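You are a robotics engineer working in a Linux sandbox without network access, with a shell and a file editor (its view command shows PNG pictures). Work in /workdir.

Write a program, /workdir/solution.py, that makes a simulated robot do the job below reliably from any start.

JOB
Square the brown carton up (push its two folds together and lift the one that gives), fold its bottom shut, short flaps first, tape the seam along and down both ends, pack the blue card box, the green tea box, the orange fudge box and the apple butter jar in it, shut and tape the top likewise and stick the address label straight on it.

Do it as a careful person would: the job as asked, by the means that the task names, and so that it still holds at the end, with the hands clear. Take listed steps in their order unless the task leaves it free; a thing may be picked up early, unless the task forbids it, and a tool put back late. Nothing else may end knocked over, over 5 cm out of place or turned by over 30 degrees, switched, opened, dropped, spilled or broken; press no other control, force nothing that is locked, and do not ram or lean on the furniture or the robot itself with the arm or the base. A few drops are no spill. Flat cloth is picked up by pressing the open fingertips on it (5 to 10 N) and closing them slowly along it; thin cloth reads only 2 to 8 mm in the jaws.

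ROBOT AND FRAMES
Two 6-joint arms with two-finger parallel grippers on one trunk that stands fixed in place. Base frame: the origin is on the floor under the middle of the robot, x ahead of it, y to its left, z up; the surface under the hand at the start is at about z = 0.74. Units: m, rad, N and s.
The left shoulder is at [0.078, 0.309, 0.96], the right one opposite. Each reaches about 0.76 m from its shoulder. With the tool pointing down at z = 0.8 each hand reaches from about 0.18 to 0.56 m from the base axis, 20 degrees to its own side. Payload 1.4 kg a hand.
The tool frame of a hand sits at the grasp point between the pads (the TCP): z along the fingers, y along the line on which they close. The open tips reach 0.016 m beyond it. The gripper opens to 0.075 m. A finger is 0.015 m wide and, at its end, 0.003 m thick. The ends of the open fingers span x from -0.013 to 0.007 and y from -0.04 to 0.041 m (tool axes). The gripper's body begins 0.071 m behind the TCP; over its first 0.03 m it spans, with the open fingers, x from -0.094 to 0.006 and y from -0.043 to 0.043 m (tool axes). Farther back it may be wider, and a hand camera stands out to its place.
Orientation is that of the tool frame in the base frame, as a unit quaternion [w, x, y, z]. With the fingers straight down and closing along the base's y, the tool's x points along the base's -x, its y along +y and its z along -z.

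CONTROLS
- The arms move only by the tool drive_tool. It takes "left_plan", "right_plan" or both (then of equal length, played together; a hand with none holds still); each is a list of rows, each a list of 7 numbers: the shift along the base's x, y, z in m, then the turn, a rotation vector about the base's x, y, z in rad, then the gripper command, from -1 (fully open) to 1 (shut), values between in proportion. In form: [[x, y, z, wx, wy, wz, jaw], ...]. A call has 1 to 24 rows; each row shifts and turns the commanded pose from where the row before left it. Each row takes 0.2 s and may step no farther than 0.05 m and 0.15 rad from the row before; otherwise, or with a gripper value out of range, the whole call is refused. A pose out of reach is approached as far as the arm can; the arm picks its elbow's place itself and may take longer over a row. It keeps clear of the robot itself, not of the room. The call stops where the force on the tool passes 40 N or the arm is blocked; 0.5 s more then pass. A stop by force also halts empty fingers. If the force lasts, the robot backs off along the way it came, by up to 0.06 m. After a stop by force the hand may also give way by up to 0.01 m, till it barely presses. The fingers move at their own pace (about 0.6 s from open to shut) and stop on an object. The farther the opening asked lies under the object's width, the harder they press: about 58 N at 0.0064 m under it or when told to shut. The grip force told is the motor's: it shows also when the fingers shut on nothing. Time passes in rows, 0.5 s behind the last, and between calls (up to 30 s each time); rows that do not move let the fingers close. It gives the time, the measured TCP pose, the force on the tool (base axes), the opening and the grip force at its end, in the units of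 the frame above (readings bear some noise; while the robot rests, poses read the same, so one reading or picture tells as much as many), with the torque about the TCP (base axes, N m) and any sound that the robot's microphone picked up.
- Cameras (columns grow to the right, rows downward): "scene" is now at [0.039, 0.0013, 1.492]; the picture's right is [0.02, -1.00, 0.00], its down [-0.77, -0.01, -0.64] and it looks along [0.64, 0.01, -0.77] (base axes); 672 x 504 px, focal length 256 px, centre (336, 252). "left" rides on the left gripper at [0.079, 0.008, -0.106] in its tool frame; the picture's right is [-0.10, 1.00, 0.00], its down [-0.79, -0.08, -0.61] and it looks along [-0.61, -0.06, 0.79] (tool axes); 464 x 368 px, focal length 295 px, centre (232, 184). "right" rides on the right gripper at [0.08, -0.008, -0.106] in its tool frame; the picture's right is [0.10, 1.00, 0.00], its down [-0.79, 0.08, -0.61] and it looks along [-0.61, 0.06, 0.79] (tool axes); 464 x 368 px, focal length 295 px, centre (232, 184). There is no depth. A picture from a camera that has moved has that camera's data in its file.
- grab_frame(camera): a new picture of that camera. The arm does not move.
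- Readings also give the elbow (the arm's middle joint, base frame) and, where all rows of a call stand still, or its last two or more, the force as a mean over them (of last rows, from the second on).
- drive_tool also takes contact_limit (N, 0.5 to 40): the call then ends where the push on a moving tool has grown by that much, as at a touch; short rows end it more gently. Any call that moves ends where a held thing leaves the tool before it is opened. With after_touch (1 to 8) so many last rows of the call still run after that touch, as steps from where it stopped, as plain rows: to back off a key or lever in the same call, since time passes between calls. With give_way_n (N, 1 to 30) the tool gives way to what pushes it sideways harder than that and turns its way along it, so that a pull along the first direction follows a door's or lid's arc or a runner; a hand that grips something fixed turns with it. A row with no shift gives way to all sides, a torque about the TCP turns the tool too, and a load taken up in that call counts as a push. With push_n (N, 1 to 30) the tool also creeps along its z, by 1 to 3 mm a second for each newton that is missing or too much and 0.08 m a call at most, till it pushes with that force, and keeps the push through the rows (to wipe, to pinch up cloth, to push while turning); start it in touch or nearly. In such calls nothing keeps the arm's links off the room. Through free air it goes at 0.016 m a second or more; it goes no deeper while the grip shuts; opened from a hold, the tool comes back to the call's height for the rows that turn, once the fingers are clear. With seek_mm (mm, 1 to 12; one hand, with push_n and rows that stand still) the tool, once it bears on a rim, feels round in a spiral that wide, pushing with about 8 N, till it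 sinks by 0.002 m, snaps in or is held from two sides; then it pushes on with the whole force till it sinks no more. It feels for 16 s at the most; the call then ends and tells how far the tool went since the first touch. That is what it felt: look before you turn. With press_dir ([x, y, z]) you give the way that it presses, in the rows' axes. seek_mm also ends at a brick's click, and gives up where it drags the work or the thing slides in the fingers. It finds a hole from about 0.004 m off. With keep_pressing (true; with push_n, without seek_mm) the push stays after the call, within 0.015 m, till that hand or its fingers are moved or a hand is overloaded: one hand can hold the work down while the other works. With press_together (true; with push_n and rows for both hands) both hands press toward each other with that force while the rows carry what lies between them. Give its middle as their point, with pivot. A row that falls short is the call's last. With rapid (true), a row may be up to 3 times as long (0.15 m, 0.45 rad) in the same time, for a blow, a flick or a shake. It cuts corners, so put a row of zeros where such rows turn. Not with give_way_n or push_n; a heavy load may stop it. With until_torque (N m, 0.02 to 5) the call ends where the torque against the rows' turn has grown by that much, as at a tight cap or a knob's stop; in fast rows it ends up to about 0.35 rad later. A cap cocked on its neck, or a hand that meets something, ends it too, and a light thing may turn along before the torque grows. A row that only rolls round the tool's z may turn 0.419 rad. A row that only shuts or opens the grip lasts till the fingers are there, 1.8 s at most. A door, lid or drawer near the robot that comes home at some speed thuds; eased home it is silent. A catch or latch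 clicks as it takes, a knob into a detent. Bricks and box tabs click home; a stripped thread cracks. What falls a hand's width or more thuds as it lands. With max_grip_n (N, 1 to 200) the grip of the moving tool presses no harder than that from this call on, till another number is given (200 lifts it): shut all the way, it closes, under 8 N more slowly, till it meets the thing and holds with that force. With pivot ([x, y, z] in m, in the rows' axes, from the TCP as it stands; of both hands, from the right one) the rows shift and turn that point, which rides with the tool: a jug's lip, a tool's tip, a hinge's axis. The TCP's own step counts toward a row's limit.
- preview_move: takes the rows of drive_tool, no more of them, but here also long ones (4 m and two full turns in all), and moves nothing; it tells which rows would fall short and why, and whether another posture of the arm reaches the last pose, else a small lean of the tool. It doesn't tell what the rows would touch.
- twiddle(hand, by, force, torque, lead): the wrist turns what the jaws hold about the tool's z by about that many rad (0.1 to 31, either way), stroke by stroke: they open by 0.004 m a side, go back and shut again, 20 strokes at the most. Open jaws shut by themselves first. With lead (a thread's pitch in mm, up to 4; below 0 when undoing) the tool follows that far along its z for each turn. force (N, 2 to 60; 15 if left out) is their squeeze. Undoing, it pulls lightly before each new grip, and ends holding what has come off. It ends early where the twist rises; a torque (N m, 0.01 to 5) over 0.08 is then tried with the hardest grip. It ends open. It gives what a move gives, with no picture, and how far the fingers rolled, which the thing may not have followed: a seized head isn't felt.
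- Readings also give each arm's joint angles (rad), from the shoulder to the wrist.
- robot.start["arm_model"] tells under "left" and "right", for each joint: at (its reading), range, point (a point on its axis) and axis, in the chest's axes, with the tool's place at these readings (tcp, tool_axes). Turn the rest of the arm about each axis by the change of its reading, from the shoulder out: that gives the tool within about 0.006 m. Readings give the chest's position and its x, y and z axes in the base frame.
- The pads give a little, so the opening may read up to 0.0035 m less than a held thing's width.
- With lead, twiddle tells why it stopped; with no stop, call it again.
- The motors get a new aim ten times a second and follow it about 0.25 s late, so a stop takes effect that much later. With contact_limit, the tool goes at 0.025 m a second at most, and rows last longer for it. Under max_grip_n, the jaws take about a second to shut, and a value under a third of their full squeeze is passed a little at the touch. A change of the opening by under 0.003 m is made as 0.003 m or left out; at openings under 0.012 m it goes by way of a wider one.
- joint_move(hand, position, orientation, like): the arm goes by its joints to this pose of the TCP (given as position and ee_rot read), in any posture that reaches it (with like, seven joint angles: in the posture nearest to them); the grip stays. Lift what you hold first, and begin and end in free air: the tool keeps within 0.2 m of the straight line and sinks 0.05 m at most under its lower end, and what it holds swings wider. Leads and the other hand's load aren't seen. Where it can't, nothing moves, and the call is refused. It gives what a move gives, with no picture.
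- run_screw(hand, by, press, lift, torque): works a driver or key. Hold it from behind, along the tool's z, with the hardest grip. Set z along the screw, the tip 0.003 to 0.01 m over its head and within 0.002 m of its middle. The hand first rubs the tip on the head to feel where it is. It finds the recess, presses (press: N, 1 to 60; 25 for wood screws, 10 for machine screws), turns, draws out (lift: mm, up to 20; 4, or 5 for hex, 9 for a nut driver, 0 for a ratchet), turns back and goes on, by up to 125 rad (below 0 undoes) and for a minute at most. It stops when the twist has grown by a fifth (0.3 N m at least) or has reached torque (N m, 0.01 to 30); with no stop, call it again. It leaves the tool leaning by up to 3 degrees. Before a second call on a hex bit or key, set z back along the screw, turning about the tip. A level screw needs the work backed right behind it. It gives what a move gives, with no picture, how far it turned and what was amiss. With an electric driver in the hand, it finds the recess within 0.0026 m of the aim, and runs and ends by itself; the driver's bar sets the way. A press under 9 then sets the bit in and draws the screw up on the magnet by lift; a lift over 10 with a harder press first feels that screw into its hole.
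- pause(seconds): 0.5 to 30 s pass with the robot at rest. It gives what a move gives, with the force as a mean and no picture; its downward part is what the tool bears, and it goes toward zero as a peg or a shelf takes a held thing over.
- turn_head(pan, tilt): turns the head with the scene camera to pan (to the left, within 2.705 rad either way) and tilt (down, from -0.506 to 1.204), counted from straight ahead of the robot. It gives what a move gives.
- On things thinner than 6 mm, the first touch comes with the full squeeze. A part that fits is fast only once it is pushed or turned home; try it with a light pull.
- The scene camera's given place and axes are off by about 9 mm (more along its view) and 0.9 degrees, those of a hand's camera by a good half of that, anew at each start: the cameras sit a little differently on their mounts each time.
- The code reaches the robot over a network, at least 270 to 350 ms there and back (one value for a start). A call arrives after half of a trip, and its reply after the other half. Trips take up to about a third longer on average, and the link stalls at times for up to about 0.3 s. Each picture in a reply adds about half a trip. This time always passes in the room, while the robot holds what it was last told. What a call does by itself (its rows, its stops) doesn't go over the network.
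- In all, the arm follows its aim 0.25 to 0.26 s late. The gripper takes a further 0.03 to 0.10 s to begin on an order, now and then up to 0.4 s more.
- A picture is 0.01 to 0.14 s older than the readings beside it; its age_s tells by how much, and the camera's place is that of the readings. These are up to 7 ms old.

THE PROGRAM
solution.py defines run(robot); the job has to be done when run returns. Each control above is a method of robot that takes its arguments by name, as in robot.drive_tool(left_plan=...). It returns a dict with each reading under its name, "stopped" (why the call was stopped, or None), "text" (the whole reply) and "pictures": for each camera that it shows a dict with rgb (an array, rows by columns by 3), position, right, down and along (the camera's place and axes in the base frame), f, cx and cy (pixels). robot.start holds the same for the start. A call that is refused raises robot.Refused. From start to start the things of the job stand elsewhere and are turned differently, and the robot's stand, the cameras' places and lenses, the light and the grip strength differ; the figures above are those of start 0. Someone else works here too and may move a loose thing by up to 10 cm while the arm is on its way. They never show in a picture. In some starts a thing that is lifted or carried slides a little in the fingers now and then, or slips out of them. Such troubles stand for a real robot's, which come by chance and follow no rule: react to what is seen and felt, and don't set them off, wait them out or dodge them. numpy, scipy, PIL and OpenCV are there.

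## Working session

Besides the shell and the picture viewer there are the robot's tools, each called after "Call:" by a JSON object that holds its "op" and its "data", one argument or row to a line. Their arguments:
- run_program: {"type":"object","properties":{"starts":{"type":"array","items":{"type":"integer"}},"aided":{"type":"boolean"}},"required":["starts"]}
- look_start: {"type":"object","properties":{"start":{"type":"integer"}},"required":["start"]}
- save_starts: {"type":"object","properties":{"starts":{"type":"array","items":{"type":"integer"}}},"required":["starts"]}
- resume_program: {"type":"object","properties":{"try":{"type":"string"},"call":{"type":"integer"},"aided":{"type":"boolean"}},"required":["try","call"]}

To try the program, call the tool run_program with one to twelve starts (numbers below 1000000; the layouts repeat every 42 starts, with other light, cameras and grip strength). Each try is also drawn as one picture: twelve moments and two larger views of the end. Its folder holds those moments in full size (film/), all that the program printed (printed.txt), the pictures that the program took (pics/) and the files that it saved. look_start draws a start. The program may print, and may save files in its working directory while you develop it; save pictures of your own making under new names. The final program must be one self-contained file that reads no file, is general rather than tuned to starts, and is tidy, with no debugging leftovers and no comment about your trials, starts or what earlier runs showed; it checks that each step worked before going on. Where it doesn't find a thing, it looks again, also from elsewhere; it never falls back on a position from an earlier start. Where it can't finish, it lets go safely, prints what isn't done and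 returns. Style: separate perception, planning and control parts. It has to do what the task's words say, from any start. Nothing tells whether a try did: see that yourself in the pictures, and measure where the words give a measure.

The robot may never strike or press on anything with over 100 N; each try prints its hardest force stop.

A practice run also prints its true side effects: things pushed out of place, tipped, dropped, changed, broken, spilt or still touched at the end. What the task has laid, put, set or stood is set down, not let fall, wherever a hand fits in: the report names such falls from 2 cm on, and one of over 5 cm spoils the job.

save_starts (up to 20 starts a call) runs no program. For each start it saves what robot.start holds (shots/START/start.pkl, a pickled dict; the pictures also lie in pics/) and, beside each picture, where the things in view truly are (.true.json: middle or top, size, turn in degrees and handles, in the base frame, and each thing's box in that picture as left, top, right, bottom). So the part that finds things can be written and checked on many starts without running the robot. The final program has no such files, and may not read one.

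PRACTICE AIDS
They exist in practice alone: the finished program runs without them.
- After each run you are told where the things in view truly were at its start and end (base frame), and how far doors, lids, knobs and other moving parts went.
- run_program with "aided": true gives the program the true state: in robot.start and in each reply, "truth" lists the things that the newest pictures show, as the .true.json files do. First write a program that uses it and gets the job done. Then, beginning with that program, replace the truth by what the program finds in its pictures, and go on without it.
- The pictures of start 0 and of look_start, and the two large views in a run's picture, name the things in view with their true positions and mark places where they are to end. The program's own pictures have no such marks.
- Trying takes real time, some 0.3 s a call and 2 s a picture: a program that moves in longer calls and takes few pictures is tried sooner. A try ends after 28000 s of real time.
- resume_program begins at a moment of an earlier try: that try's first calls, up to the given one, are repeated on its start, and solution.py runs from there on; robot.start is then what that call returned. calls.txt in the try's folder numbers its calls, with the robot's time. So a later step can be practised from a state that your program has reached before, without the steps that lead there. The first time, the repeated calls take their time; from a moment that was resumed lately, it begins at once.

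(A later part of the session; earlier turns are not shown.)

```bash
cd /workdir && sed -i 's/np.array(\[replace(flat, shear=shear).points()/np.vstack([replace(flat, shear=shear).points()/' src/60_scripts.py && sed -i 's/int(np.ceil(2 \* half \/ spacing)) + 1/int(2 * half \/ spacing + 1.9)/' src/10_geometry.py && python build.py && python t_map.py sq:-15,0,15 close1:0,20,35 close2:0,20,35 tape1:20,35,50 tape2:20,35,50
```

```text
sq yaws (-15, 0, 15) y [-0.04 -0.07 -0.1  -0.13 -0.16 -0.19 -0.22 -0.25]
0.33  l# l# l# l# l# l# l# l# | l# l# l# l# l# l# l# l# | l# l# l# l# l# l# l# l# |
0.36  l# l# l# l# l# l# l# l# | l# l# l# l# l# l# l# l# | l# l# l# l# l# l# l# l# |
0.39  r# r# r# r# r# 12  8  7 | l# l# l# l# l# l# l# l# |  9  9  9 11 l# l# l# l# |
0.42  r# r# r# r# r#  7  3  2 |  5  5  3  3  4  3  3  5 |  3  5  5  5  5  7  7  9 |
0.45   3  3  3  3  2  2  1  1 |  2  2  0  0  1  1  2  3 |  2  2  3  2  2  4  5  8 |
0.48   2  2  2  2  2  2  0  0 |  2  2  2  2  0  0  1  2 |  2  3  1  1  2  4  6 r. |
0.51   2  2  2  2  2  2  0  0 |  2  2  2  2  0  1  2  3 |  4  4  2  3  5  6 r. r. |
0.02 s each
close1 yaws (0, 20, 35) y [-0.04 -0.07 -0.1  -0.13 -0.16 -0.19 -0.22 -0.25]
0.33   6  6  6  8 r. r. r. r. |  8 r. r. r. r. r. r. r. | r. r. r. r. r. r. r. r. |
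0.36   6  6  6  8 r. r. r. r. |  9 r. r. r. r. r. r. r. | r. r. r. r. r. r. r. r. |
0.39   6  6  6  7 r. r. r. r. | 10 r. r. r. r. r. r. r. | r. r. r. r. r. r. r. r. |
0.42   6  7  8  9 12 r. r. r. | 10 r. r. r. r. r. r. r. | r. r. r. r. r. r. r. r. |
0.45   8  8  8 11 l. r. r. r. | 10 r. r. r. r. r. r. r. | r. r. r. r. r. r. r. r. |
0.48   9 11 l. l. l. r. r. r. | 11 r. r. r. r. r. r. r. | r. r. r. r. r. r. r. r. |
0.51  l. l. l. l. l. l. r. r. | r# r. r. r. r. r. r. r. | r. r. r. r. r. r. r. r. |
0.02 s each
close2 yaws (0, 20, 35) y [-0.04 -0.07 -0.1  -0.13 -0.16 -0.19 -0.22 -0.25]
0.33   6  6  6  7 r. r. r. r. |  7 r. r. r. r. r. r. r. | l# l# r. r. r. r. r. r. |
0.36   6  6  6  6  9 r. r. r. |  7 r. r. r. r. r. r. r. | r. r. r. r. r. r. r. r. |
0.39   6  6  6  6  8 r. r. r. |  8 r. r. r. r. r. r. r. | r. r. r. r. r. r. r. r. |
0.42   6  6  6  6  7 r. r. r. |  8 r. r. r. r. r. r. r. | r. r. r. r. r. r. r. r. |
0.45   6  6  6  8 10 r. r. r. |  8 r. r. r. r. r. r. r. | r. r. r. r. r. r. r. r. |
0.48   7  7  7  8 12 l. r. r. |  9 r. r. r. r. r. r. r. | r. r. r. r. r. r. r. r. |
0.51   8  9 11 l. l. l. r. r. | 10 r. r. r. r. r. r. r. | r. r. r. r. r. r. r. r. |
0.02 s each
tape1 yaws (20, 35, 50) y [-0.04 -0.07 -0.1  -0.13 -0.16 -0.19 -0.22 -0.25]
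0.33  r# r# r# r# r# r# r# r# | r# r# r# r# r# r# r#  5 | r# r# r# r# r# r# r# r. |
0.36  r# r# r# r# r#  8  6  5 | r# r# r# r# r# r# r#  2 | r# r# r# r# r# r#  7 r. |
0.39  r# l# l# l#  8  5 l# l# | r# r# r# r#  7  5  3  2 | r# r# r# r#  4  1  2  3 |
0.42  l# l# l# l# l# l# l# l# | 11  6  4  3  2  2  1  1 | r#  7  4  3  2  1  1  1 |
0.45  l# l# l# l# l# l# l# l# | l#  3  2  2  3  1  1  4 |  2  2  2  1  1  1  1  2 |
0.48  l# l# l# l# l# l# l# l# | l# l#  6  3  4  5 l# l# |  1  1  1  1  1  2  4 r. |
0.51  l# l# l# l# l# l# l# l# | l# l#  8 l# l# l# l# l# |  2  2  2  4 r. r. r. r. |
0.06 s each
tape2 yaws (20, 35, 50) y [-0.04 -0.07 -0.1  -0.13 -0.16 -0.19 -0.22 -0.25]
0.33  r# r# r# r# r# r# r# r# | r# r# r# r# r# r# r#  7 | r# r# r# r# r# r# r# r. |
0.36  r# r# r# r# r#  8  5  4 | r# r# r# r# r# r# r#  7 | r# r# r# r# r# r# r. r. |
0.39  l# l# l# l#  7  4  4 l# | r# r# r# r#  7  5  3  3 | r# r# r# r#  5  4  5 r. |
0.42  l# l# l# l# l# l# l# l# |  7  6  5  3  2  2  1  2 | r#  7  4  3  2  3  4  5 |
0.45  l# l# l# l# l# l# l# l# |  4  2  2  2  1  1  1  2 |  2  2  2  1  1  2  3  4 |
0.48  l# l# l# l# l# l# l# l# |  8 l#  4  2  2  1  2  5 |  1  1  1  1  1  1  2  3 |
0.51  l# l# l# l# l# l# l# l# | l# l#  6  4  4  7 l# l# |  1  1  1  1  1  1  2  4 |
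0.07 s each
```

```bash
cd /workdir && python - <<'EOF'
p='/workdir/src/60_scripts.py'; s=open(p).read()
s=s.replace("lean, left_by = choices((15, 5, 25, 35, 45), (50, 42))","lean, left_by, roll = choices((15, 5, 25, 35), (50, 42), (90, 70, 50, 30))")
s=s.replace("(0, -12, -30)) + left_by, 90)","(0, -12, -30)) + left_by, roll)")
s=s.replace("(50 - left_by) / 20,","(50 - left_by) / 20 + (90 - roll) / 60,")
open(p,'w').write(s)
EOF
cat > why.py <<'EOF'
import core
from core import *
_choose=core.choose
def explain(costs,*phases):
    arm=phases[0][1].arm
    M=np.array([p.aims()[1].min(-1) for _,p in phases]); m=M.min(0)
    ok=np.flatnonzero(m>.02)
    if not len(ok):
        i=m.argmax(); k=M[:,i].argmin(); q,mm=phases[k][1][i].aims(); j=mm.argmin()
        print(arm.name,'no reach: best variant',i,'phase',k,'key',j,'margin %.2f'%m[i],q[j].round(2)); return _choose(costs,*phases)
    C=np.array([r.clearance(arm,p[ok].joints()[0],p.gaps.max(),p.held).min(-1) for r,p in phases]); c=C.min(0)
    tot=np.ravel(costs)[ok]+4*np.maximum(1-m[ok]/.25,0)**2+np.where(c>0,tightness(c),100-c*100)
    n=tot.argmin(); i=ok[n]; k=C[:,n].argmin(); r,p=phases[k]; p=p[i]; q=p.joints()[0]; j=r.clearance(arm,q,p.gaps.max(),p.held).argmin()
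    ce,ra=arm.balls(q[j],p.gaps.max(),p.held); best=(9,)
    for name,B,skip in(('fix',[PLATFORM,TRUNK],0),('box',r.boxes,0),('touch',r.touched,1)):
        for b,box in enumerate(B):
            d=box.distance(ce)-ra
            if skip: d[:FINGER_BALLS]=9; d[len(HAND):-10]=9
            best=min(best,(round(d.min(),3),name,b,int(d.argmin())))
    if r.balls is not None:
        d=length(ce[:,None]-r.balls[:,:3])-ra[:,None]-r.balls[:,3]-.008; best=min(best,(round(d.min(),3),'arm',0,int(d.min(1).argmin())))
    b=best[3]; ball=HAND[b,:3] if b<len(HAND) else 'held' if b<len(ra)-10 else 'link%d'%(b-len(ra)+10)
    print(arm.name,'variant',LAST[:,i,0],'of',len(ok),'own %.1f margin %.2f (ph %d)'%(np.ravel(costs)[i],m[i],M[:,i].argmin()),'phase',k,'key',j,float(best[0]),best[1:3],ball)
    return _choose(costs,*phases)
_choices=core.choices
def ch(*v):
    global LAST; LAST=_choices(*v); return LAST
def on(): core.choose=explain; core.choices=ch
def off(): core.choose=_choose; core.choices=_choices
if __name__=='__main__':
    import sys,t_map; on()
    for a in sys.argv[1:]:
        n,c=a.split(':'); print('--',a)
        try: print('cost %.1f'%t_map.F[n](Carton(*eval(c))).cost)
        except Setback as e: print(e)
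EOF
python build.py; python why.py close1:.42,-.15,35 close2:.42,-.15,35 sq:.39,-.1,0 tape1:.39,-.13,35 tape1:.45,-.15,20;  python t_map.py close1:20,35,50 close2:20,35,50 raise1:-15,0,15 raise1to:20,35,50 raise3:0,15,30 tumble:20,35,50 tumbleto:0,15,30
```

```text
-- close1:.42,-.15,35
left variant [ 12. -15.] of 9 own 1.6 margin 0.53 (ph 3) phase 2 key 0 0.011 ('touch', 4) [-0.028  0.008 -0.048]
right no reach: best variant 31 phase 0 key 0 margin -0.64 [-0.21  1.03  0.24  2.17  0.69 -1.73]
the right hand has no reach for the move
-- close2:.42,-.15,35
left variant [ 12. -15.] of 9 own 1.6 margin 0.42 (ph 3) phase 2 key 0 0.011 ('touch', 4) [-0.028  0.008 -0.048]
right no reach: best variant 30 phase 0 key 0 margin -0.27 [-0.21  0.9   0.75  1.8   0.69 -2.09]
the right hand has no reach for the move
-- sq:.39,-.1,0
left variant [ 21.   -10.    -0.02] of 12 own 0.8 margin 0.90 (ph 3) phase 0 key 2 -0.008 ('fix', 0) [-0.044  0.    -0.15 ]
the left hand has no room for the move
-- tape1:.39,-.13,35
right variant [60.] of 2 own 0.5 margin 0.66 (ph 1) phase 7 key 0 -0.008 ('fix', 1) link2
the right hand has no room for the move
-- tape1:.45,-.15,20
right variant [55.] of 2 own 0.0 margin 0.60 (ph 5) phase 7 key 0 0.038 ('fix', 1) link6
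left variant [ 75.    55.   270.     0.05] of 77 own 0.0 margin 0.34 (ph 0) phase 0 key 0 -0.032 ('arm', 0) link6
the left hand has no room for the move
close1 yaws (20, 35, 50) y [-0.04 -0.07 -0.1  -0.13 -0.16 -0.19 -0.22 -0.25]
0.33   6  7  9 12 r. r. r. r. | 12 r. r. r. r. r. r. r. | r. r. l# l# l# l# r. r. |
0.36   7  8  9 11 r. r. r. r. | 12 r. r. r. r. r. r. r. | r. r. r. r. r. r. r. r. |
0.39   7  8  9 12 r. r. r. r. | r. r. r. r. r. r. r. r. | r. r. r. r. r. r. r. r. |
0.42   7  9 10 r. r. r. r. r. | r. r. r. r. r. r. r. r. | r. r. r. r. r. r. r. r. |
0.45   9  9 10 r. r. r. r. r. | r. r. r. r. r. r. r. r. | r. r. r. r. r. r. r. r. |
0.48   9  9 11 r. r. r. r. r. | r. r. r. r. r. r. r. r. | r. r. r. r. r. r. r. r. |
0.51   9 11 r. r. r. r. r. r. | r. r. r. r. r. r. r. r. | r. r. r. r. r. r. r. r. |
0.02 s each
close2 yaws (20, 35, 50) y [-0.04 -0.07 -0.1  -0.13 -0.16 -0.19 -0.22 -0.25]
0.33   6  7  7  8  9 12 r. r. | l# l# 16 r. r. r. r. r. | l. l. l# l# l# l# l# l# |
0.36   6  6  7  8  9 12 r. r. | 11 11 11 r. r. r. r. r. | l. l# r. r. l# l# l# l# |
0.39   6  6  7  8  9 11 r. r. | 10 10 12 r. r. r. r. r. | l# r. r. r. r. r. r. r. |
0.42   6  7  7  9  9 11 r. r. |  9 11 r. r. r. r. r. r. | r. r. r. r. r. r. r. r. |
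0.45   7  7  7  8 10 r. r. r. | 12 r. r. r. r. r. r. r. | r. r. r. r. r. r. r. r. |
0.48   7  7  8  9 11 r. r. r. | r. r. r. r. r. r. r. r. | r. r. r. r. r. r. r. r. |
0.51   7  9  9 10 r. r. r. r. | r. r. r. r. r. r. r. r. | r. r. r. r. r. r. r. r. |
0.02 s each
raise1 yaws (-15, 0, 15) y [-0.04 -0.07 -0.1  -0.13 -0.16 -0.19 -0.22 -0.25]
0.33   5  4  4  4  4  4  6  5 | r#  8  6  6  6  5  5  7 |  5  4  4  5  6 r. r. r. |
0.36   2  2  2  2  2  2  2  1 |  4  3  2  2  2  1  1  3 |  1  1  1  1  2 r. r. r. |
0.39   1  1  1  1  1  1  0  0 |  1  1  1  1  1  0  0  1 |  1  1  1  1  1  3 r. r. |
0.42   1  1  1  0  0  0  0  0 |  1  1  1  0  0  0  0  0 |  0  0  0  0  0  1  3  4 |
0.45   0  0  0  0  0  0  0  0 |  0  0  0  0  0  0  0  0 |  0  0  0  0  0  0  1  1 |
0.48   0  0  0  0  0  0  0  0 |  0  0  0  0  0  0  0  0 |  0  0  0  0  0  0  0  0 |
0.51   0  0  0  0  0  0  0  0 |  0  0  0  0  0  0  0  0 |  0  0  0  0  0  0  0  0 |
0.02 s each
raise1to yaws (20, 35, 50) y [-0.04 -0.07 -0.1  -0.13 -0.16 -0.19 -0.22 -0.25]
0.33   3  3  3  3  3  3  3  3 | t# t# t# t# t# t# t# t# |  6  6  6  6  7  9 r. r. |
0.36   1  1  0  0  0  0  0  0 |  1  1  1  1  1  1  1  2 |  0  0  0  1  2  2 r. r. |
0.39   1  1  1  0  0  0  0  0 |  1  1  0  0  0  0  1  2 |  1  0  0  1  1  2 r. r. |
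0.42   1  1  1  1  0  0  0  0 |  1  1  1  0  0  0  1  3 |  1  1  1  1  1  4 r. r. |
0.45   1  1  1  1  1  1  0  0 |  1  1  1  1  1  1  1  3 |  1  1  1  1  2 r. r. r. |
0.48   1  1  1  1  1  1  1  1 |  1  1  1  1  1  1  2  3 |  1  1  1  2 r. r. r. r. |
0.51   1  1  2  1  1  1  1  1 |  1  1  1  1  1  2  4  4 |  1  1  1  4 r. r. r. r. |
0.02 s each
raise3 yaws (0, 15, 30) y [-0.04 -0.07 -0.1  -0.13 -0.16 -0.19 -0.22 -0.25]
0.33  r#  7  6  6  6  5  5  7 |  5  4  4  5  6 r. r. r. |  5  7  8 r. r. r. r. r. |
0.36   4  3  2  2  2  1  1  3 |  1  1  1  1  2 r. r. r. |  1  1  2 r. r. r. r. r. |
0.39   1  1  1  1  1  0  0  1 |  1  1  1  1  1  3 r. r. |  1  1  1  3  4 r. r. r. |
0.42   1  0  1  0  0  0  0  0 |  0  0  0  0  0  1  3  4 |  0  0  0  1  2  2 r. r. |
0.45   0  0  0  0  0  0  0  0 |  0  0  0  0  0  0  1  1 |  0  0  0  0  0  1 r. r. |
0.48   0  0  0  0  0  0  0  0 |  0  0  0  0  0  0  0  0 |  0  0  0  0  0  1  3 r. |
0.51   0  0  0  0  0  0  0  0 |  0  0  0  0  0  0  0  0 |  0  0  0  0  0  0  2 r. |
0.02 s each
tumble yaws (20, 35, 50) y [-0.04 -0.07 -0.1  -0.13 -0.16 -0.19 -0.22 -0.25]
0.33   3  3  3  3  4  4  6 r# |  3  3  4  4  4  6 11 r. |  6  7  8 l# l. l. l. l. |
0.36   3  3  3  3  3  4 r# r# |  3  3  4  4  4 10 r# r. |  4  5  6  7 r. r. r. l# |
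0.39   3  3  3  3  3  5 r# r# |  3  3  4  4  5 r# r# r. |  4  4  5  7 r. r. r. r. |
0.42   3  3  3  3  3  6 r# r# |  3  4  4  4  6 r# r# r. |  4  4  5  8 r. r. r. r. |
0.45   3  3  3  3  3  9 r# r# |  4  4  4  4  8 r# r# r. |  4  4  5 10 r. r. r. r. |
0.48   3  3  3  3  4  9 r# r# |  4  4  4  4  9 r# r# r. |  4  5  5 r. r. r. r. r. |
0.51   3  3  3  3  4  6 r# r# |  4  4  4  4  6 r# r# r. |  5  5  7 r. r. r. r. r. |
0.02 s each
tumbleto yaws (0, 15, 30) y [-0.04 -0.07 -0.1  -0.13 -0.16 -0.19 -0.22 -0.25]
0.33  r# t# t# t# t# t# t# r. | t# t# t# t# t# t# r. r. | r# t# t# t# r. r. r. r. |
0.36  r# t# t# t# t# t# t# t# | r# t# t# t# t# t# t# r. | t# t# t# t# t# r. r. r. |
0.39  r# t# t# t# t# t# t# t# | r# t# t# t# t# t# t# t# | t# t# t# t# t# t# r. r. |
0.42  r#  7  2  2  2  2  2  3 | t# t# t# t# t# t# t# t# | t# t# t# t# t# t# r. r. |
0.45  r#  6  0  0  0  0  0  1 |  3  1  1  1  1  1  1  4 |  1  1  1  1  1  2  9 r. |
0.48  r#  2  0  0  0  1  1  1 |  1  0  0  0  0  0  1  4 |  0  0  1  1  1  1  7 r. |
0.51   1  1  0  1  1  1  1  1 |  0  0  0  0  0  0  1  3 |  1  1  1  1  1  1  3  9 |
0.02 s each
```

```bash
cd /workdir && python - <<'EOF'
p='/workdir/src/60_scripts.py'; s=open(p).read()
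a=s.index("    lean, left_by, roll = choices((15, 5"); b=s.index("HOLD_GAP =")
s=s[:a]+'''    lean, inward, upright, roll = choices((15, 30, 45), (45, 32, 20), (8, 18), (90, 70, 50, 30))

    def right(angle, clear=0.005, force=1.0, shift=NIL):
        share = np.interp(angle, (0, 90, 140), (0, 0.6, 1))
        points, pushes = flap_keys(TO_RIGHT, angle, 0.055, share * (upright - 8) / 500, clear, force)
        turn = tilted(lean + (upright - lean) * share, inward + (12 - inward) * ramp(angle, 30, 140), roll)
        return room.beside(plan.paths[2]), Path(RIGHT, points + shift, turn, 0, pushes).within(rim)
    return plan + choose((lean / 60) ** 2 + ((45 - inward) / 25) ** 2 + ((90 - roll) / 50) ** 2,
                         right(V(-6, -6), V(0.03, 0.015), shift=np.outer((0.04, 0), UP)),
                         right(angles),
                         right(V(100, 110, 120, 130, 140, 148)),
                         right(V(140, 120, 100, 80, 70), V(0.005, 0.005, 0.005, 0.005, 0.03), 0))


'''+s[b:]
s=s.replace("phase((wall + 0.03, -0.03, 1, 0, 0), (wall + 0.03, 0.05, 0.7, 0, 0), (-0.12, 0.06, 0, 0, 0)))","phase((wall + 0.012, -0.02, 1, 0, 0), (wall + 0.012, 0.05, 0.7, 0, 0), (-0.12, 0.06, 0, 0, 0)))")
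s=s.replace("choices(range(15, 91, 15), (35, 45, 55), range(0, 360, 30), (0.05, 0.03))","choices(range(15, 91, 15), (35, 45, 55, 65), range(0, 360, 30), (0.05, 0.02))")
open(p,'w').write(s)
EOF
python build.py; python why.py close1:.42,-.15,35 close2:.42,-.15,35 ;  python t_map.py close1:20,28,35 close2:20,28,35 tape1:20,28,35
```

```text
-- close1:.42,-.15,35
left variant [ 12. -15.] of 9 own 1.6 margin 0.53 (ph 3) phase 2 key 0 0.011 ('touch', 4) [-0.028  0.008 -0.048]
right variant [30. 20. 18. 70.] of 16 own 1.4 margin 0.09 (ph 0) phase 1 key 10 0.012 ('touch', 5) [-0.009  0.03  -0.086]
right variant [35. 20.  0.] of 26 own 0.0 margin 0.30 (ph 0) phase 2 key 0 0.054 ('touch', 1) [-0.006 -0.011 -0.06 ]
left variant [  0. -48.] of 12 own 0.0 margin 0.64 (ph 0) phase 2 key 0 0.023 ('arm', 0) [-0.079 -0.016 -0.08 ]
cost 9.4
-- close2:.42,-.15,35
left variant [ 12. -15.] of 9 own 1.6 margin 0.42 (ph 3) phase 2 key 0 0.011 ('touch', 4) [-0.028  0.008 -0.048]
right variant [15. 20.  8. 70.] of 24 own 1.2 margin 0.11 (ph 0) phase 2 key 5 0.02 ('touch', 2) [-0.006 -0.011 -0.06 ]
right variant [35. 20.  0.] of 29 own 0.0 margin 0.59 (ph 0) phase 2 key 0 0.054 ('touch', 1) [-0.006 -0.011 -0.06 ]
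left variant [  0. -48.] of 12 own 0.0 margin 1.06 (ph 0) phase 2 key 0 0.023 ('arm', 0) [-0.079 -0.016 -0.08 ]
cost 7.6
close1 yaws (20, 28, 35) y [-0.04 -0.07 -0.1  -0.13 -0.16 -0.19 -0.22 -0.25]
0.33   6  6  6  7  7  8 11 12 |  7  7  7  8  8 11 12 13 |  8  8  8  8 10 12 13 r# |
0.36   6  7  7  7  8  8 10 11 |  7  7  8  8  8 10 11 12 |  8  8  8  9 10 11 12 r# |
0.39   7  7  7  7  8  8  9 11 |  7  7  7  8  8 10 11 11 |  7  8  8  8 10 11 12 14 |
0.42   7  7  7  7  8  8  9 11 |  7  7  8  8  8  9 11 11 |  8  8  8  8 10 11 11 13 |
0.45   7  7  7  7  8  8 10 l. |  7  8  8  8  8  9 10 12 |  8  8  8  9 10 10 11 13 |
0.48   7  7  7  8  9 10 l. l. |  8  8  8  8  9 10 12 l. | 10 10 10 10 10 10 12 r. |
0.51   7  8  9 11 12 l. l. l. | 10 10 10 10 11 14 l. l. | 12 12 11 11 12 14 r. r. |
0.07 s each
close2 yaws (20, 28, 35) y [-0.04 -0.07 -0.1  -0.13 -0.16 -0.19 -0.22 -0.25]
0.33   6  6  6  6  6  6  7  9 |  8  7  7  7  7  8 10 11 | l# l# 12 10 10 12 13 15 |
0.36   5  5  6  6  6  6  6  8 |  6  6  6  7  7  7  9 10 |  8  8  8  7  8  9 10 12 |
0.39   5  6  6  6  6  6  7  8 |  6  6  6  6  6  7  8 10 |  7  7  7  7  8  9 10 11 |
0.42   6  6  6  6  6  6  6  7 |  6  6  6  6  6  7  8 10 |  7  7  7  7  8  9 10 10 |
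0.45   6  6  6  6  6  6  7  8 |  6  6  7  7  7  8 10 10 |  7  8  8  8 10 10 10 11 |
0.48   6  6  6  7  7  8  8 12 |  7  7  7  8  8  9 10 10 |  8  8  8  8 10 10 10 11 |
0.51   7  7  7  7  7  9 11 l. |  7  8  8  8  8  9 10 13 |  8  8  8  8 10 10 10 11 |
0.07 s each
tape1 yaws (20, 28, 35) y [-0.04 -0.07 -0.1  -0.13 -0.16 -0.19 -0.22 -0.25]
0.33  r# r# r# r# r# r# r# r# | r# r# r# r# r# r# r#  6 | r# r# r# r# r# r#  7  2 |
0.36  r# r# r# r#  6  5  3  2 | r# r# r# r# r#  7  5  2 | r# r# r# r# r# r#  4  1 |
0.39  l# l# 11  5  3  4  5  4 | r#  9  6  4  3  2  2  1 | r# r# r#  6  3  2  2  1 |
0.42  l# l# l# l# l#  5  5  5 | l#  6  2  2  1  1  1  1 |  5  4  2  2  2  1  1  1 |
0.45  l# l# l# l#  6  6  7 l# | l# l#  8  3  3  4  2  3 |  3  3  1  1  1  1  1  1 |
0.48  l# l# l# l# l# l# l# l# | l# l# l#  5  5  6  6  7 | l#  4  1  1  2  1  1  2 |
0.51  l# l# l# l# l# l# l# l# | l# l#  6  5  6  7 l# l# |  7  4  4  4  3  2  4  7 |
0.07 s each
```

```bash
cd /workdir && python - <<'EOF'
p='/workdir/src/60_scripts.py'; s=open(p).read()
a=s.index("def gun_grasp("); b=s.index("def plan_taping(")
s=s[:a]+'''GUN_GRASP = Frame(V(-0.197, 0.0325, Gun.MIDDLE - 0.004), tilted(8, 0, 180))
GUN_GAP = 0.062


def in_hand(thing, grasp):
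    """Points of a thing in the frame of the tool that has it by the given grasp."""
    return grasp.local(thing.frame.local(thing.points(0.06)))


def grasping(arm, frame, grasp, gap, *rises):
    """The tool at a grasp of the thing with the given frame, raised by each of the heights."""
    return Path(arm, grasp.origin, grasp.axes, gap, spot=NIL).within(frame).shifted(np.outer(rises, UP))


def plan_gun_lift(gun, room):
    """Take the gun by its handle, as it is held for taping."""
    grasp = Frame(GUN_GRASP.origin[None, None], GUN_GRASP.axes)
    held = in_hand(gun, GUN_GRASP)
    return choose([0], (room.touching(*gun.boxes()[1:]), grasping(RIGHT, gun.frame, grasp, GUN_GAP, 0.09, 0)),
                  (room, replace(grasping(RIGHT, gun.frame, grasp, 0, 0.02, 0.1), held=held)))


def plan_gun_slide(gun, target, room):
    """Slide the gun along the table by its handle."""
    roll, lean = choices((0, 180), (10, 22))
    grasp = Frame(GUN_GRASP.origin + vectors(-0.03 * (roll == 0), 0, 0), tilted(lean, 0, roll))
    frames = gun.toward(target, np.linspace(0, 1, 5))
    return (choose(0 * roll, (room.touching(*gun.boxes()[1:]), grasping(RIGHT, gun.frame, grasp, GUN_GAP, 0.09, 0)),
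                   (room, grasping(RIGHT, frames, grasp, 0, 0.002)),
                   (room, grasping(RIGHT, target.frame, grasp, GUN_GAP, 0, 0.09)))
            + sweep(room, frames.place(gun.frame.local(gun.points())[:, None])))


'''+s[b:]
s+='''

def good_grasp(good, spin, lean):
    depth = min(good.size[2] - 0.004, 0.022)
    turn = Rz(spin) @ tilted(lean)
    return Frame(V(0, 0, good.size[2] - depth) - turn @ TIP, turn)


def with_held(plan, good):
    """The plan of taking a good and carrying it, with the good in the hand on its middle paths."""
    take = plan.paths[0]
    held = Frame(take.tcp()[-1], take.turns[-1]).local(good.points(0.03))
    plan.paths[1:-1] = [replace(path, held=held) for path in plan.paths[1:-1]]
    return plan


def plan_move(good, target, arm, room):
    """Take a good across its width and set it down elsewhere on the table."""
    spin, lean = choices(range(0, 360, 30) if good.round else (0, 180), (0, 15, 28, -15))
    grasp, gap = good_grasp(good, spin, lean), min(OPEN, good.size[1] + 0.026)
    plan = choose((lean / 25) ** 2, (room, grasping(arm, good.frame, grasp, gap, 0.09, 0)),
                  (room, grasping(arm, good.frame, grasp, 0, 0.08)),
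                  (room, grasping(arm, target.frame, grasp, 0, 0.08, 0)),
                  (room, grasping(arm, target.frame, grasp, gap, 0, 0.08)))
    return with_held(plan, good) + sweep(room, target.points())


# Where each good goes: its side of the seam, its inner face's distance from it, and what it lies on.
STOWAGE = {'blue card box': (1, 0.007, None), 'green tea box': (-1, 0.012, None),
           'apple butter jar': (1, 0.012, 'blue card box'), 'orange fudge box': (-1, 0.014, 'green tea box')}


def stowed(good, carton, tilt=0.0, along=0.022):
    """The good's frame at its place in the carton, tilted about its inner lower edge."""
    side, inner, under = STOWAGE[good.name]
    floor = 2 * Carton.CARD + sum(below.size[2] for below in GOODS if below.name == under)
    edge = carton.frame.child(vectors(side * inner, along, floor), Ry(-side * tilt))
    return edge.child(V(side * good.size[1] / 2, 0, 0), Rz(-90))


def plan_packing(good, carton, room):
    """The right hand, which fits the carton only lengthwise, takes a good and sets it in."""
    spin, lean, tilt, along = choices(range(0, 360, 30) if good.round else (0, 180), (-12, -4, -20),
                                      (14, 10, 18), (0.022, 0.014))
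    grasp, opened = good_grasp(good, spin, lean), good.size[1] + 0.013
    inside = good_grasp(good, 0, lean)
    depth = carton.rim.origin[2] + Carton.FLAP + 0.025 - stowed(good, carton).origin[2]
    place = stowed(good, carton, tilt, along)
    walled = room.touching(*carton.boxes())
    plan = choose(((tilt - 14) / 8) ** 2 + (0.022 - along) * 30,
                  (room.holding(*carton.boxes()),
                   grasping(RIGHT, good.frame, grasp, min(OPEN, good.size[1] + 0.026), 0.09, 0)),
                  (room, grasping(RIGHT, good.frame, grasp, 0, 0.08)),
                  (walled, grasping(RIGHT, place, inside, 0, depth, depth / 2, 0.02, 0)),
                  (walled, grasping(RIGHT, place, inside, opened, 0, 0.05, depth - 0.01)))
    return with_held(plan, good)


def plan_labelling(feeder, carton, room):
    """The left hand draws the label off and lays it along one half of the top; the right rubs it down."""
    rim, top = carton.rim.child(V(0, 0, Carton.CARD / 2)), carton.boxes()
    askew, roll, half = choices((0, 15, -15, 30, -30, 45), (-90, 90), (-1, 1))
    hold = vectors(-LABEL[0] / 2 + 0.016, 0.018 * sind(askew) * 2, 0)

    def at_feeder(gap, back, up):
        turn = Rz(-askew) @ tilted(78, 0, roll)
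        points = hold + vectors(-np.array(back) * cosd(askew), np.array(back) * sind(askew), up)
        return room.holding(*top).touching(feeder.boxes()[0]), Path(LEFT, points, turn, gap).within(feeder.label())

    def at_carton(gap, back, up):
        label = rim.child(vectors(0.038 * half, 0.008, 0), Rz(-90))
        points = hold + vectors(-np.array(back) * cosd(askew), np.array(back) * sind(askew), up)
        return (room.holding(feeder.boxes()[0]).touching(*top),
                Path(LEFT, points, Rz(-askew) @ tilted(68, 0, roll), gap).within(label))
    plan = choose((askew / 15) ** 2 + (roll > 0) / 2,
                  at_feeder(0.026, (0.05, 0.036, 0), (0.03, 0, 0)),
                  at_feeder(0, (0.01, 0.03, 0.05, 0.05), (0.003, 0.013, 0.043, 0.11)),
                  at_carton(0, (-0.014, -0.014, -0.008, -0.003, 0), (0.11, 0.068, 0.04, 0.02, 0.007)),
                  at_carton(0.009, (0, 0.03, 0.06), (0.011, 0.014, 0.06)))

    middle = np.sign(rim.local(plan.paths[2].points[-1] - plan.paths[2].turns[-1][:, 2] * 0)[0]) * 0.038
    lean, roll = choices((30, 40, -30), (0, 45, 90, -45, -90))

    def rub(across, along, up, force):
        return Path(RIGHT, vectors(middle + np.array(across), along, up), tilted(lean, 15, roll), 0,
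                    downward(force)).within(rim)
    room = room.holding(feeder.boxes()[0]).touching(*top)
    return plan + choose((lean / 60) ** 2, (room.beside(plan.paths[2][-1:]), rub(0, -0.025, (0.04, 0.006, 0), (0, 0, 8))),
                         (room, rub((0, 0.02, 0.02, -0.02, -0.02), (0.058, 0.058, -0.042, -0.042, 0.058), 0, 7)),
                         (room, rub(-0.02, 0.058, (0.005, 0.05), 0)))


'''
s=s.replace(" - plan.paths[2].turns[-1][:, 2] * 0","")
open(p,'w').write(s)
p='/workdir/t_map.py'; s=open(p).read()
s=s.replace("gun_grasp()","GUN_GRASP").replace(" 'tumble':"," 'pack':lambda c:sum((plan_packing(replace(g,x=.35,y=.1,yaw=140),S(c,True),room) for g in GOODS),Plan()),'label':lambda c:plan_labelling(Feeder(.6,.14,0),replace(S(c,True),**SH),room),\n 'gun':lambda c:plan_gun_lift(Gun(c.x+.1,c.y-.4,c.yaw),room),\n 'tumble':")
open(p,'w').write(s)
EOF
python build.py; python why.py pack:.42,-.13,30 label:.42,-.13,30 gun:.42,-.13,30 ;  python t_map.py pack:20,28,35 label:28 gun:20,35,50
```

```text
-- pack:.42,-.13,30
right variant [  0.    -12.     18.      0.022] of 36 own 0.2 margin 0.09 (ph 0) phase 2 key 3 0.009 ('touch', 8) [ 0.085  0.    -0.11 ]
right no reach: best variant 8 phase 2 key 0 margin -0.14 [0.35 0.57 1.07 1.68 1.53 1.4 ]
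the right hand has no reach for the move
-- label:.42,-.13,30
left variant [  0. -90.  -1.] of 10 own 0.0 margin 0.10 (ph 0) phase 3 key 0 0.011 ('touch', 5) [-0.028 -0.008 -0.048]
right variant [30.  0.] of 10 own 0.2 margin 0.74 (ph 1) phase 1 key 1 0.051 ('touch', 5) [-0.006 -0.011 -0.06 ]
cost 4.0
-- gun:.42,-.13,30
right variant [30.  0.] of 1 own 0.0 margin 0.44 (ph 0) phase 0 key 1 0.033 ('touch', 2) [-0.006 -0.011 -0.06 ]
cost 0.0
pack yaws (20, 28, 35) y [-0.04 -0.07 -0.1  -0.13 -0.16 -0.19 -0.22 -0.25]
0.33  r# r# r# r# r# r# r# r# | r# r# r# r# r. r. r. r. | r# r. r. r. r. r. r. r. |
0.36  r# r# r# r# r# r. r. r. | r# r# r. r. r. r. r. r. | r# r# r. r. r. r. r. r. |
0.39  r# r# r. r. r. r. r. r. | r# r# r. r. r. r. r. r. | r# r# r. r. r. r. r. r. |
0.42  r# r# r. r. r. r. r. r. | r# r# r. r. r. r. r. r. | r# r# r. r. r. r. r. r. |
0.45  r# r. r. r. r. r. r. r. | r# r. r. r. r. r. r. r. | r# r. r. r. r. r. r. r. |
0.48  r# r. r. r. r. r. r. r. | r# r. r. r. r. r. r. r. | r# r. r. r. r. r. r. r. |
0.51  r. r. r. r. r. r. r. r. | r. r. r. r. r. r. r. r. | r. r. r# r. r. r. r. r. |
0.02 s each
label yaws (28,) y [-0.04 -0.07 -0.1  -0.13 -0.16 -0.19 -0.22 -0.25]
0.33  10 10  4  4  4  4  4  4 |
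0.36  11 10  6  4  4  4  4  4 |
0.39  15 11  5  4  4  4  4  4 |
0.42  15 15  5  4  3  3  3  4 |
0.45  16 15  4  4  3  3  3  3 |
0.48  l#  4  4  3  3  3  3  3 |
0.51  l#  4  4  3  3  3  3  3 |
0.01 s each
gun yaws (20, 35, 50) y [-0.04 -0.07 -0.1  -0.13 -0.16 -0.19 -0.22 -0.25]
0.33  r#  1  0  0  0  0  0  0 |  0  0  0  0  0  0  0  1 |  0  0  0  0  0  2 r. r. |
0.36   5  0  0  0  0  0  0  0 |  0  0  0  0  0  0  0  2 |  0  0  0  0  0 r. r. r. |
0.39   1  0  0  0  0  0  0  0 |  0  0  0  0  0  0  0 r. |  0  0  0  0  2 r. r. r. |
0.42   3  1  0  0  0  0  0  0 |  0  0  0  0  0  0  1 r. |  0  0  0  0 r. r. r. r. |
0.45  r.  3  1  1  0  0  0  0 |  0  0  0  0  0  0 r. r. |  0  0  0  3 r. r. r. r. |
0.48  r. r.  3  1  1  0  0  0 |  0  0  0  0  0  2 r. r. |  0  0  1 r. r. r. r. r. |
0.51  r. r. r.  3  2  1  0  1 |  0  0  0  0  0 r. r. r. |  0  1 r. r. r. r. r. r. |
0.00 s each
```

```bash
cd /workdir && python - <<'EOF'
p='/workdir/src/60_scripts.py'; s=open(p).read()
a=s.index("def stowed("); b=s.index("def plan_labelling(")
s=s[:a]+'''def stowed(good, carton, along=0.02, tilt=0.0, inward=0.0):
    """The good's frame at its place in the carton, tilted about its inner lower edge."""
    side, inner, under = STOWAGE[good.name]
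    floor = 2 * Carton.CARD + sum(below.size[2] for below in GOODS if below.name == under)
    edge = carton.frame.child(vectors(side * (inner - inward), along, floor), Ry(-side * tilt))
    return edge.child(V(side * good.size[1] / 2, 0, 0), Rz(-90))


def plan_packing(good, carton, room):
    """The right hand, which fits the carton only lengthwise, takes a good and sets it in."""
    spin, lean, tilt, along = choices(range(0, 360, 30) if good.round else (0, 180), (-12, -4, -18),
                                      (14, 10, 18), (0.022, 0.014))
    grasp, opened = good_grasp(good, spin, lean), good.size[1] + 0.013
    inside = good_grasp(good, 0, lean)
    depth = carton.rim.origin[2] + Carton.FLAP + 0.022 - stowed(good, carton).origin[2]
    side = STOWAGE[good.name][0]
    place = stowed(good, carton, along, tilt * V(0, 0.6, 1, 1) + side * V(14, 0, 0, 0), V(0.036, 0.016, 0, 0))
    way_in = V(depth, 0.06, 0.02, 0)
    walled = room.touching(*carton.boxes())
    plan = choose(((tilt - 14) / 8) ** 2 + (0.022 - along) * 30,
                  (room.holding(*carton.boxes()),
                   grasping(RIGHT, good.frame, grasp, min(OPEN, good.size[1] + 0.026), 0.09, 0)),
                  (room, grasping(RIGHT, good.frame, grasp, 0, 0.08)),
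                  (walled, grasping(RIGHT, place, inside, 0, *way_in)),
                  (walled, grasping(RIGHT, place, inside, opened, *way_in)[:, ::-1]))
    return with_held(plan, good)


'''+s[b:]
open(p,'w').write(s)
p='/workdir/t_map.py'; s=open(p).read()
s=s.replace("replace(g,x=.35,y=.1,yaw=140)","replace(g,x=c.x-.08,y=c.y+.24,yaw=120)")
open(p,'w').write(s)
EOF
python build.py; python why.py pack:.42,-.13,30;  python t_map.py pack:20,28,35
```

```text
-- pack:.42,-.13,30
right variant [180.    -12.     18.      0.022] of 18 own 0.2 margin 0.19 (ph 0) phase 2 key 3 0.009 ('touch', 8) [ 0.085  0.    -0.11 ]
right variant [180.    -12.     18.      0.022] of 18 own 0.2 margin 0.19 (ph 0) phase 2 key 3 0.009 ('touch', 8) [ 0.085  0.    -0.11 ]
right variant [180.    -12.     18.      0.022] of 18 own 0.2 margin 0.19 (ph 0) phase 2 key 3 0.011 ('touch', 8) [ 0.085  0.    -0.11 ]
right variant [180.    -12.     14.      0.022] of 54 own 0.0 margin 0.19 (ph 0) phase 2 key 3 0.011 ('touch', 8) [ 0.085  0.    -0.11 ]
cost 12.5
pack yaws (20, 28, 35) y [-0.04 -0.07 -0.1  -0.13 -0.16 -0.19 -0.22 -0.25]
0.33  r. r. r. 21 18 15 13 12 | r. r. r. 21 18 15 13 12 | r. r. r. 22 18 15 13 12 |
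0.36  r. r# 20 17 13 12 12 12 | r. r# 20 17 13 12 12 12 | r. r# 21 18 14 12 12 12 |
0.39  25 19 17 14 12 12 12 12 | 26 19 17 14 12 12 12 12 | r# 19 17 14 12 12 12 12 |
0.42  r. 18 14 12 12 12 12 12 | r. 18 14 12 12 12 12 12 | r. 18 14 13 12 12 12 12 |
0.45  r. r. 16 12 12 12 12 12 | r. r. 18 13 13 12 12 12 | r. r. 18 14 13 13 13 13 |
0.48  r. r. r. 19 13 13 13 14 | r. r. r. 20 14 14 14 14 | r. r. r. 21 16 16 16 16 |
0.51  r. r. r. r. 25 17 16 17 | r. r. r. r. r# r# r# r# | r. r. r. r. r# r# r# r# |
0.05 s each
```

```bash
cd /workdir && python - <<'EOF'
p='/workdir/src/50_planning.py'; s=open(p).read()
a=s.index("def cheapest(")
s=s[:a]+'''def cheapest(options, planner, compare=10):
    """The best option and its plan among the first few, by their own costs, that can be planned."""
    plans, trouble = [], Setback('there is no place for the move')
    for cost, option in sorted(options, key=lambda pair: pair[0]):
        try:
            plans.append((option, planner(option) + Plan(cost=cost)))
        except Setback as setback:
            trouble = setback
        if len(plans) == compare:
            break
    if not plans:
        raise trouble
    return min(plans, key=lambda pair: pair[1].cost)


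def by_either_hand(planner):
    return cheapest([(0, arm) for arm in ARMS], planner)[1]


'''
open(p,'w').write(s)

p='/workdir/src/60_scripts.py'; s=open(p).read()
s=s.replace('''    return (choose((lean / 15) ** 2 + (spin / 150) ** 2, (room, path))
            + Plan(moved=[frames.place(flat.frame.local(flat.points())[:, None])]))
''','''    points = frames.place(flat.frame.local(flat.points())[:, None])
    space = room.space(points).min(0)
    if space.min() < min(space[0], space[-1], 0.01) - 0.002:
        raise Setback('there is no room to slide the carton')
    return choose((lean / 15) ** 2 + (spin / 150) ** 2, (room, path)) + Plan(moved=[points])
''')
s=s.replace("def plan_raising(tube, target, arm, room):","def plan_raising(arm, tube, target, room):")
s=s.replace("def plan_move(good, target, arm, room):","def plan_move(arm, good, target, room):")
open(p,'w').write(s)
EOF
cat > src/65_places.py <<'EOF'
# ======================================================================================
# Planning: where each step is done
# ======================================================================================

SHUT = dict(near=90.0, right=90.0, far=90.0, left=90.0)


def around(thing, xs, ys, yaws, scales=(0.05, 0.05, 15)):
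    """Other places for a thing, each with a cost that grows with its distance."""
    return [(np.sum((V(x - thing.x, y - thing.y, yaw - thing.yaw) / scales) ** 2),
             replace(thing, x=x, y=y, yaw=yaw)) for x in xs for y in ys for yaw in yaws]


def resting(table, points, least):
    if table.inset(points).min() < least:
        raise Setback('the place is too near the table\'s edge')


def plan_sealing(carton, table, room):
    """Closing and taping the upper end of the standing carton."""
    resting(table, carton.panels()[:4].reshape(-1, 3), -0.005)
    plan = sweep(room, carton.points())
    short = plan_short_flaps(carton, room)
    return plan + short + plan_long_flaps(carton, room, short.paths[2]) + plan_taping(carton, GUN_GRASP, room)


@dataclass
class Places:
    """The carton as it is to lie or stand for each stage, and the space that the work needs."""
    flat: Carton
    upturned: Carton
    lying: Carton
    upright: Carton
    needed: np.ndarray

    def in_the_way(self, thing, margin=0.02):
        return min((box.distance(self.needed[:, :3]) - self.needed[:, 3]).min() for box in thing.boxes()) < margin


def choose_places(scene):
    """Places for all stages, as if the goods and the gun were out of the way."""
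    table, start = scene.table, scene.carton
    room = scene.room(start, scene.gun, *scene.goods.values())
    xs, ys = np.arange(0.345, 0.53, 0.015), np.arange(-0.25, -0.02, 0.02)

    def squaring(flat):
        resting(table, flat.frame.at(V(-0.146, -0.111), V(0, -0.29), 0), 0.012)
        plan = sweep(room, flat.points()) + plan_squaring(flat, room)
        plan += by_either_hand(lambda arm: plan_raising(arm, replace(flat, shear=90), upturned, room))
        return plan if flat is start else plan + plan_drag(start, flat, room)

    def turning(tube):
        resting(table, tube.frame.at(-0.131, V(-0.112, 0.112), 0), 0.008)
        return (plan_tumble(replace(upturned, **SHUT), tube, room)
                + by_either_hand(lambda arm: plan_raising(arm, tube, upright, room)))

    def at_bottom(carton):
        resting(table, carton.frame.origin, 0.09)
        return plan_sealing(carton, table, room) + Plan(cost=plan_tumble(
            replace(carton, **SHUT), Carton(0.48, -0.12, 5), Room([], [])).cost)

    def at_top(carton):
        return plan_sealing(carton, table, room) + Plan(cost=plan_labelling(
            scene.feeder, replace(carton, **SHUT), room).cost + 2 * plan_stowing(GOODS[1], carton, room).cost)

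    work = Carton(0.43, -0.13, 30, standing=True, shear=90)
    upturned, bottom = cheapest(around(work, xs, ys, (22, 28, 34, 40), (0.08, 0.08, 20)), at_bottom, 25)
    upright, top = cheapest(around(replace(work, tail_shut=True), xs, ys, (22, 28, 34, 40), (0.08, 0.08, 20)), at_top, 25)
    lying, turn = cheapest(around(Carton(0.46, -0.13, 10, shear=90, tail_shut=True), xs, ys, (-10, 0, 10, 20),
                                  (0.08, 0.08, 30)), turning, 15)
    options = around(replace(start, x=0.45, y=-0.14, yaw=0), xs, ys, range(-15, 16, 5), (0.1, 0.1, 25))
    flat, square = cheapest([(-1.5, start)] + options, squaring, 25)
    needed = (square + bottom + turn + top).swept()
    return Places(flat, upturned, lying, upright, needed[needed[:, 2] - needed[:, 3] < TABLE_Z + 0.09])


def plan_gun_parking(scene, places):
    """The nearest place for the gun where it is out of the way and can be taken up for taping."""
    gun, room = scene.gun, scene.room(scene.gun)
    later = scene.room(scene.gun, scene.carton).holding(*places.upturned.boxes())

    def parking(target):
        resting(scene.table, target.frame.place(np.array([NIL, Gun.ROLL, Gun.CENTRE])), 0.04)
        if places.in_the_way(target):
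            raise Setback('there is no place for the tape gun')
        plan = plan_gun_lift(target, later)
        return Plan(cost=plan.cost) + (Plan() if target is gun else plan_gun_slide(gun, target, room))
    options = around(gun, np.arange(0.4, 0.7, 0.025), np.arange(-0.66, -0.4, 0.025), range(10, 71, 10), (0.15, 0.15, 60))
    return cheapest([(-2, gun)] + options, parking)


def plan_clearing(good, scene, places):
    """The nearest place for a good that is out of the way, and the move there."""
    room = scene.room(good)

    def clearing(target):
        resting(scene.table, target.points(), 0.01)
        if places.in_the_way(target, 0.03) or room.space(target.points()).min() < 0.035:
            raise Setback(f'there is no place for the {good.name}')
        return by_either_hand(lambda arm: plan_move(arm, good, target, room))
    yaws = [good.yaw] if good.round else good.yaw + V(-45, 0, 45, 90)
    return cheapest(around(good, np.arange(0.25, 0.62, 0.025), np.arange(-0.02, 0.46, 0.025), yaws,
                           (0.2, 0.2, 120)), clearing, 6)


def plan_passing(good, scene):
    """A place from which the right hand can pack a good, and the move there."""
    room = scene.room(good)

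    def passing(target):
        resting(scene.table, target.points(), 0.005)
        if room.space(target.points()).min() < 0.025:
            raise Setback(f'there is no place for the {good.name}')
        onward = Plan(cost=plan_packing(target, scene.carton, scene.room(good, scene.carton)).cost)
        return by_either_hand(lambda arm: plan_move(arm, good, target, room)) + onward
    yaws = [good.yaw] if good.round else good.yaw + np.arange(-90, 90, 30)
    return cheapest(around(replace(good, x=0.32, y=0.09), np.arange(0.24, 0.5, 0.025), np.arange(-0.04, 0.2, 0.025),
                           yaws, (0.08, 0.06, 150)), passing, 12)


EOF
python - <<'EOF'
p='/workdir/src/60_scripts.py'; s=open(p).read()
a=s.index("def plan_packing("); b=s.index("def plan_labelling(")
s=s[:a]+'''def plan_stowing(good, carton, room):
    """The right hand, which fits the carton only lengthwise, sets in a good that it holds."""
    lean, tilt, along = choices((-12, -8), (14, 10, 18), (0.022, 0.015))
    depth = carton.rim.origin[2] + Carton.FLAP + 0.022 - stowed(good, carton).origin[2]
    side = STOWAGE[good.name][0]
    place = stowed(good, carton, along, tilt * V(0, 0.6, 1, 1) + side * V(14, 0, 0, 0), V(0.036, 0.016, 0, 0))
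    way_in = grasping(RIGHT, place, good_grasp(good, 0, lean), 0, depth, 0.06, 0.02, 0)
    room = room.touching(*carton.boxes())
    return choose(((tilt - 14) / 8) ** 2 + (0.022 - along) * 30, (room, way_in),
                  (room, replace(way_in[:, ::-1], gaps=good.size[1] + 0.013)))


def plan_packing(good, carton, room):
    """Take a good from the table and stow it."""
    spin, = choices(range(0, 360, 30) if good.round else (0, 180))
    grasp, outside = good_grasp(good, spin, PACKING_LEAN), room.holding(*carton.boxes())
    plan = choose(0 * spin, (outside, grasping(RIGHT, good.frame, grasp, min(OPEN, good.size[1] + 0.026), 0.09, 0)),
                  (outside, grasping(RIGHT, good.frame, grasp, 0, 0.08)))
    return with_held(plan + plan_stowing(good, carton, room), good)


'''+s[b:]
s=s.replace("lean, tilt, along = choices((-12, -8), (14, 10, 18), (0.022, 0.015))","tilt, along = choices((14, 10, 18), (0.022, 0.015))").replace("good_grasp(good, 0, lean), 0, depth","good_grasp(good, 0, PACKING_LEAN), 0, depth")
s=s.replace("""'orange fudge box': (-1, 0.014, 'green tea box')}
""","""'orange fudge box': (-1, 0.014, 'green tea box')}
PACKING_LEAN = -12
""")
open(p,'w').write(s)
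EOF
cat > t_places.py <<'EOF'
from core import *
import pickle,time,sys
LAY=pickle.load(open('layouts.pkl','rb'))
def scene(n):
    tb,lf,fd,gun,ct,*G=LAY[n]; ct=Carton(*ct); tb=Table(*tb)
    lf=Leaflet(*lf) if lf else Leaflet(tb.x+.42,tb.y-.02,0)
    gun=Gun(*gun) if gun else Gun(max(tb.x+.36,ct.x+.14),ct.y-.43,0)
    return Scene(tb,lf,Feeder(*fd),gun,ct,{g.name:replace(g,x=x,y=y,yaw=w) for g,(x,y,w) in zip(GOODS,G)})
f=lambda t:'%2.0f %3.0f %3.0f'%(t.x*100,t.y*100,t.yaw)
if __name__=='__main__':
  for n in map(int,sys.argv[1:]) if sys.argv[1:] else range(42):
    S=scene(n); t=time.time(); out='%2d '%n
    try:
        P=choose_places(S); out+=' | '.join(f(c) for c in(P.flat,P.upturned,P.lying,P.upright))+(' stay' if P.flat is S.carton else '     ')
        g,pl=plan_gun_parking(S,P); out+=' gun '+('home      ' if g is S.gun else f(g)); S.gun=g; out+=' clear '
        for g in sorted(S.goods.values(),key=lambda g:-g.y):
            if P.in_the_way(g): S.goods[g.name],pl=plan_clearing(g,S,P); out+=g.name[0]+pl.paths[0].arm.name[0].upper()
        S.carton=P.upright; out+=' pack '
        for name in STOWAGE:
            g=S.goods[name]
            try: plan_packing(g,S.carton,S.room(g,S.carton)); out+=name[0]
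            except Setback: plan_passing(g,S); out+=name[0].upper()
            del S.goods[name]
    except Setback as e:
        import traceback; out+=' !! %s %s'%(e,[fr.name for fr in traceback.extract_tb(e.__traceback__)][1:5])
    print(out,'%.0fs'%(time.time()-t),flush=True)
EOF
python build.py; (OMP_NUM_THREADS=1 python t_places.py $(seq 0 20) > /tmp/a.txt 2>&1 & OMP_NUM_THREADS=1 python t_places.py $(seq 21 41) >/tmp/b.txt 2>&1; wait); cat /tmp/a.txt /tmp/b.txt
```

```text
Still running in the background as job /tmp/bash_jobs.1000/e11b296224c6 (pid 7866).
```

```bash
cd /workdir; cat /tmp/a.txt /tmp/b.txt; ps aux | grep t_places | head; ls src
```

```text
 0  !! the right hand has no reach for the move ['choose_places', 'cheapest', 'cheapest', 'at_top'] 58s
 1  !! there is no room to move the thing ['choose_places', 'cheapest', 'cheapest', 'at_top'] 78s
 2  !! there is no room to move the thing ['choose_places', 'cheapest', 'cheapest', 'at_top'] 86s
 3  !! the right hand has no reach for the move ['choose_places', 'cheapest', 'cheapest', 'at_top'] 101s
 4  !! the right hand has no reach for the move ['choose_places', 'cheapest', 'cheapest', 'at_top'] 91s
 5  !! the right hand has no reach for the move ['choose_places', 'cheapest', 'cheapest', 'at_top'] 70s
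 6  !! there is no room to move the thing ['choose_places', 'cheapest', 'cheapest', 'at_top'] 42s
 7  !! there is no room to move the thing ['choose_places', 'cheapest', 'cheapest', 'at_top'] 92s
 8  !! there is no room to move the thing ['choose_places', 'cheapest', 'cheapest', 'at_top'] 76s
 9  !! there is no room to move the thing ['choose_places', 'cheapest', 'cheapest', 'at_top'] 87s
21  !! there is no room to move the thing ['choose_places', 'cheapest', 'cheapest', 'at_top'] 87s
22  !! there is no room to move the thing ['choose_places', 'cheapest', 'cheapest', 'at_top'] 91s
23  !! the right hand has no reach for the move ['choose_places', 'cheapest', 'cheapest', 'at_top'] 86s
24  !! there is no room to move the thing ['choose_places', 'cheapest', 'cheapest', 'at_top'] 102s
25  !! there is no room to move the thing ['choose_places', 'cheapest', 'cheapest', 'at_top'] 73s
26  !! the right hand has no reach for the move ['choose_places', 'cheapest', 'cheapest', 'at_top'] 52s
27  !! there is no room to move the thing ['choose_places', 'cheapest', 'cheapest', 'at_top'] 69s
28  !! the right hand has no reach for the move ['choose_places', 'cheapest', 'cheapest', 'at_top'] 97s
29  !! there is no room to move the thing ['choose_places', 'cheapest', 'cheapest', 'at_top'] 65s
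agent     7896  0.0  0.0   4320  2672 ?        S    22:56   0:00 grep t_places
10_geometry.py
20_robot.py
30_things.py
40_perception.py
50_planning.py
60_scripts.py
65_places.py
70_control.py
hook.py
```

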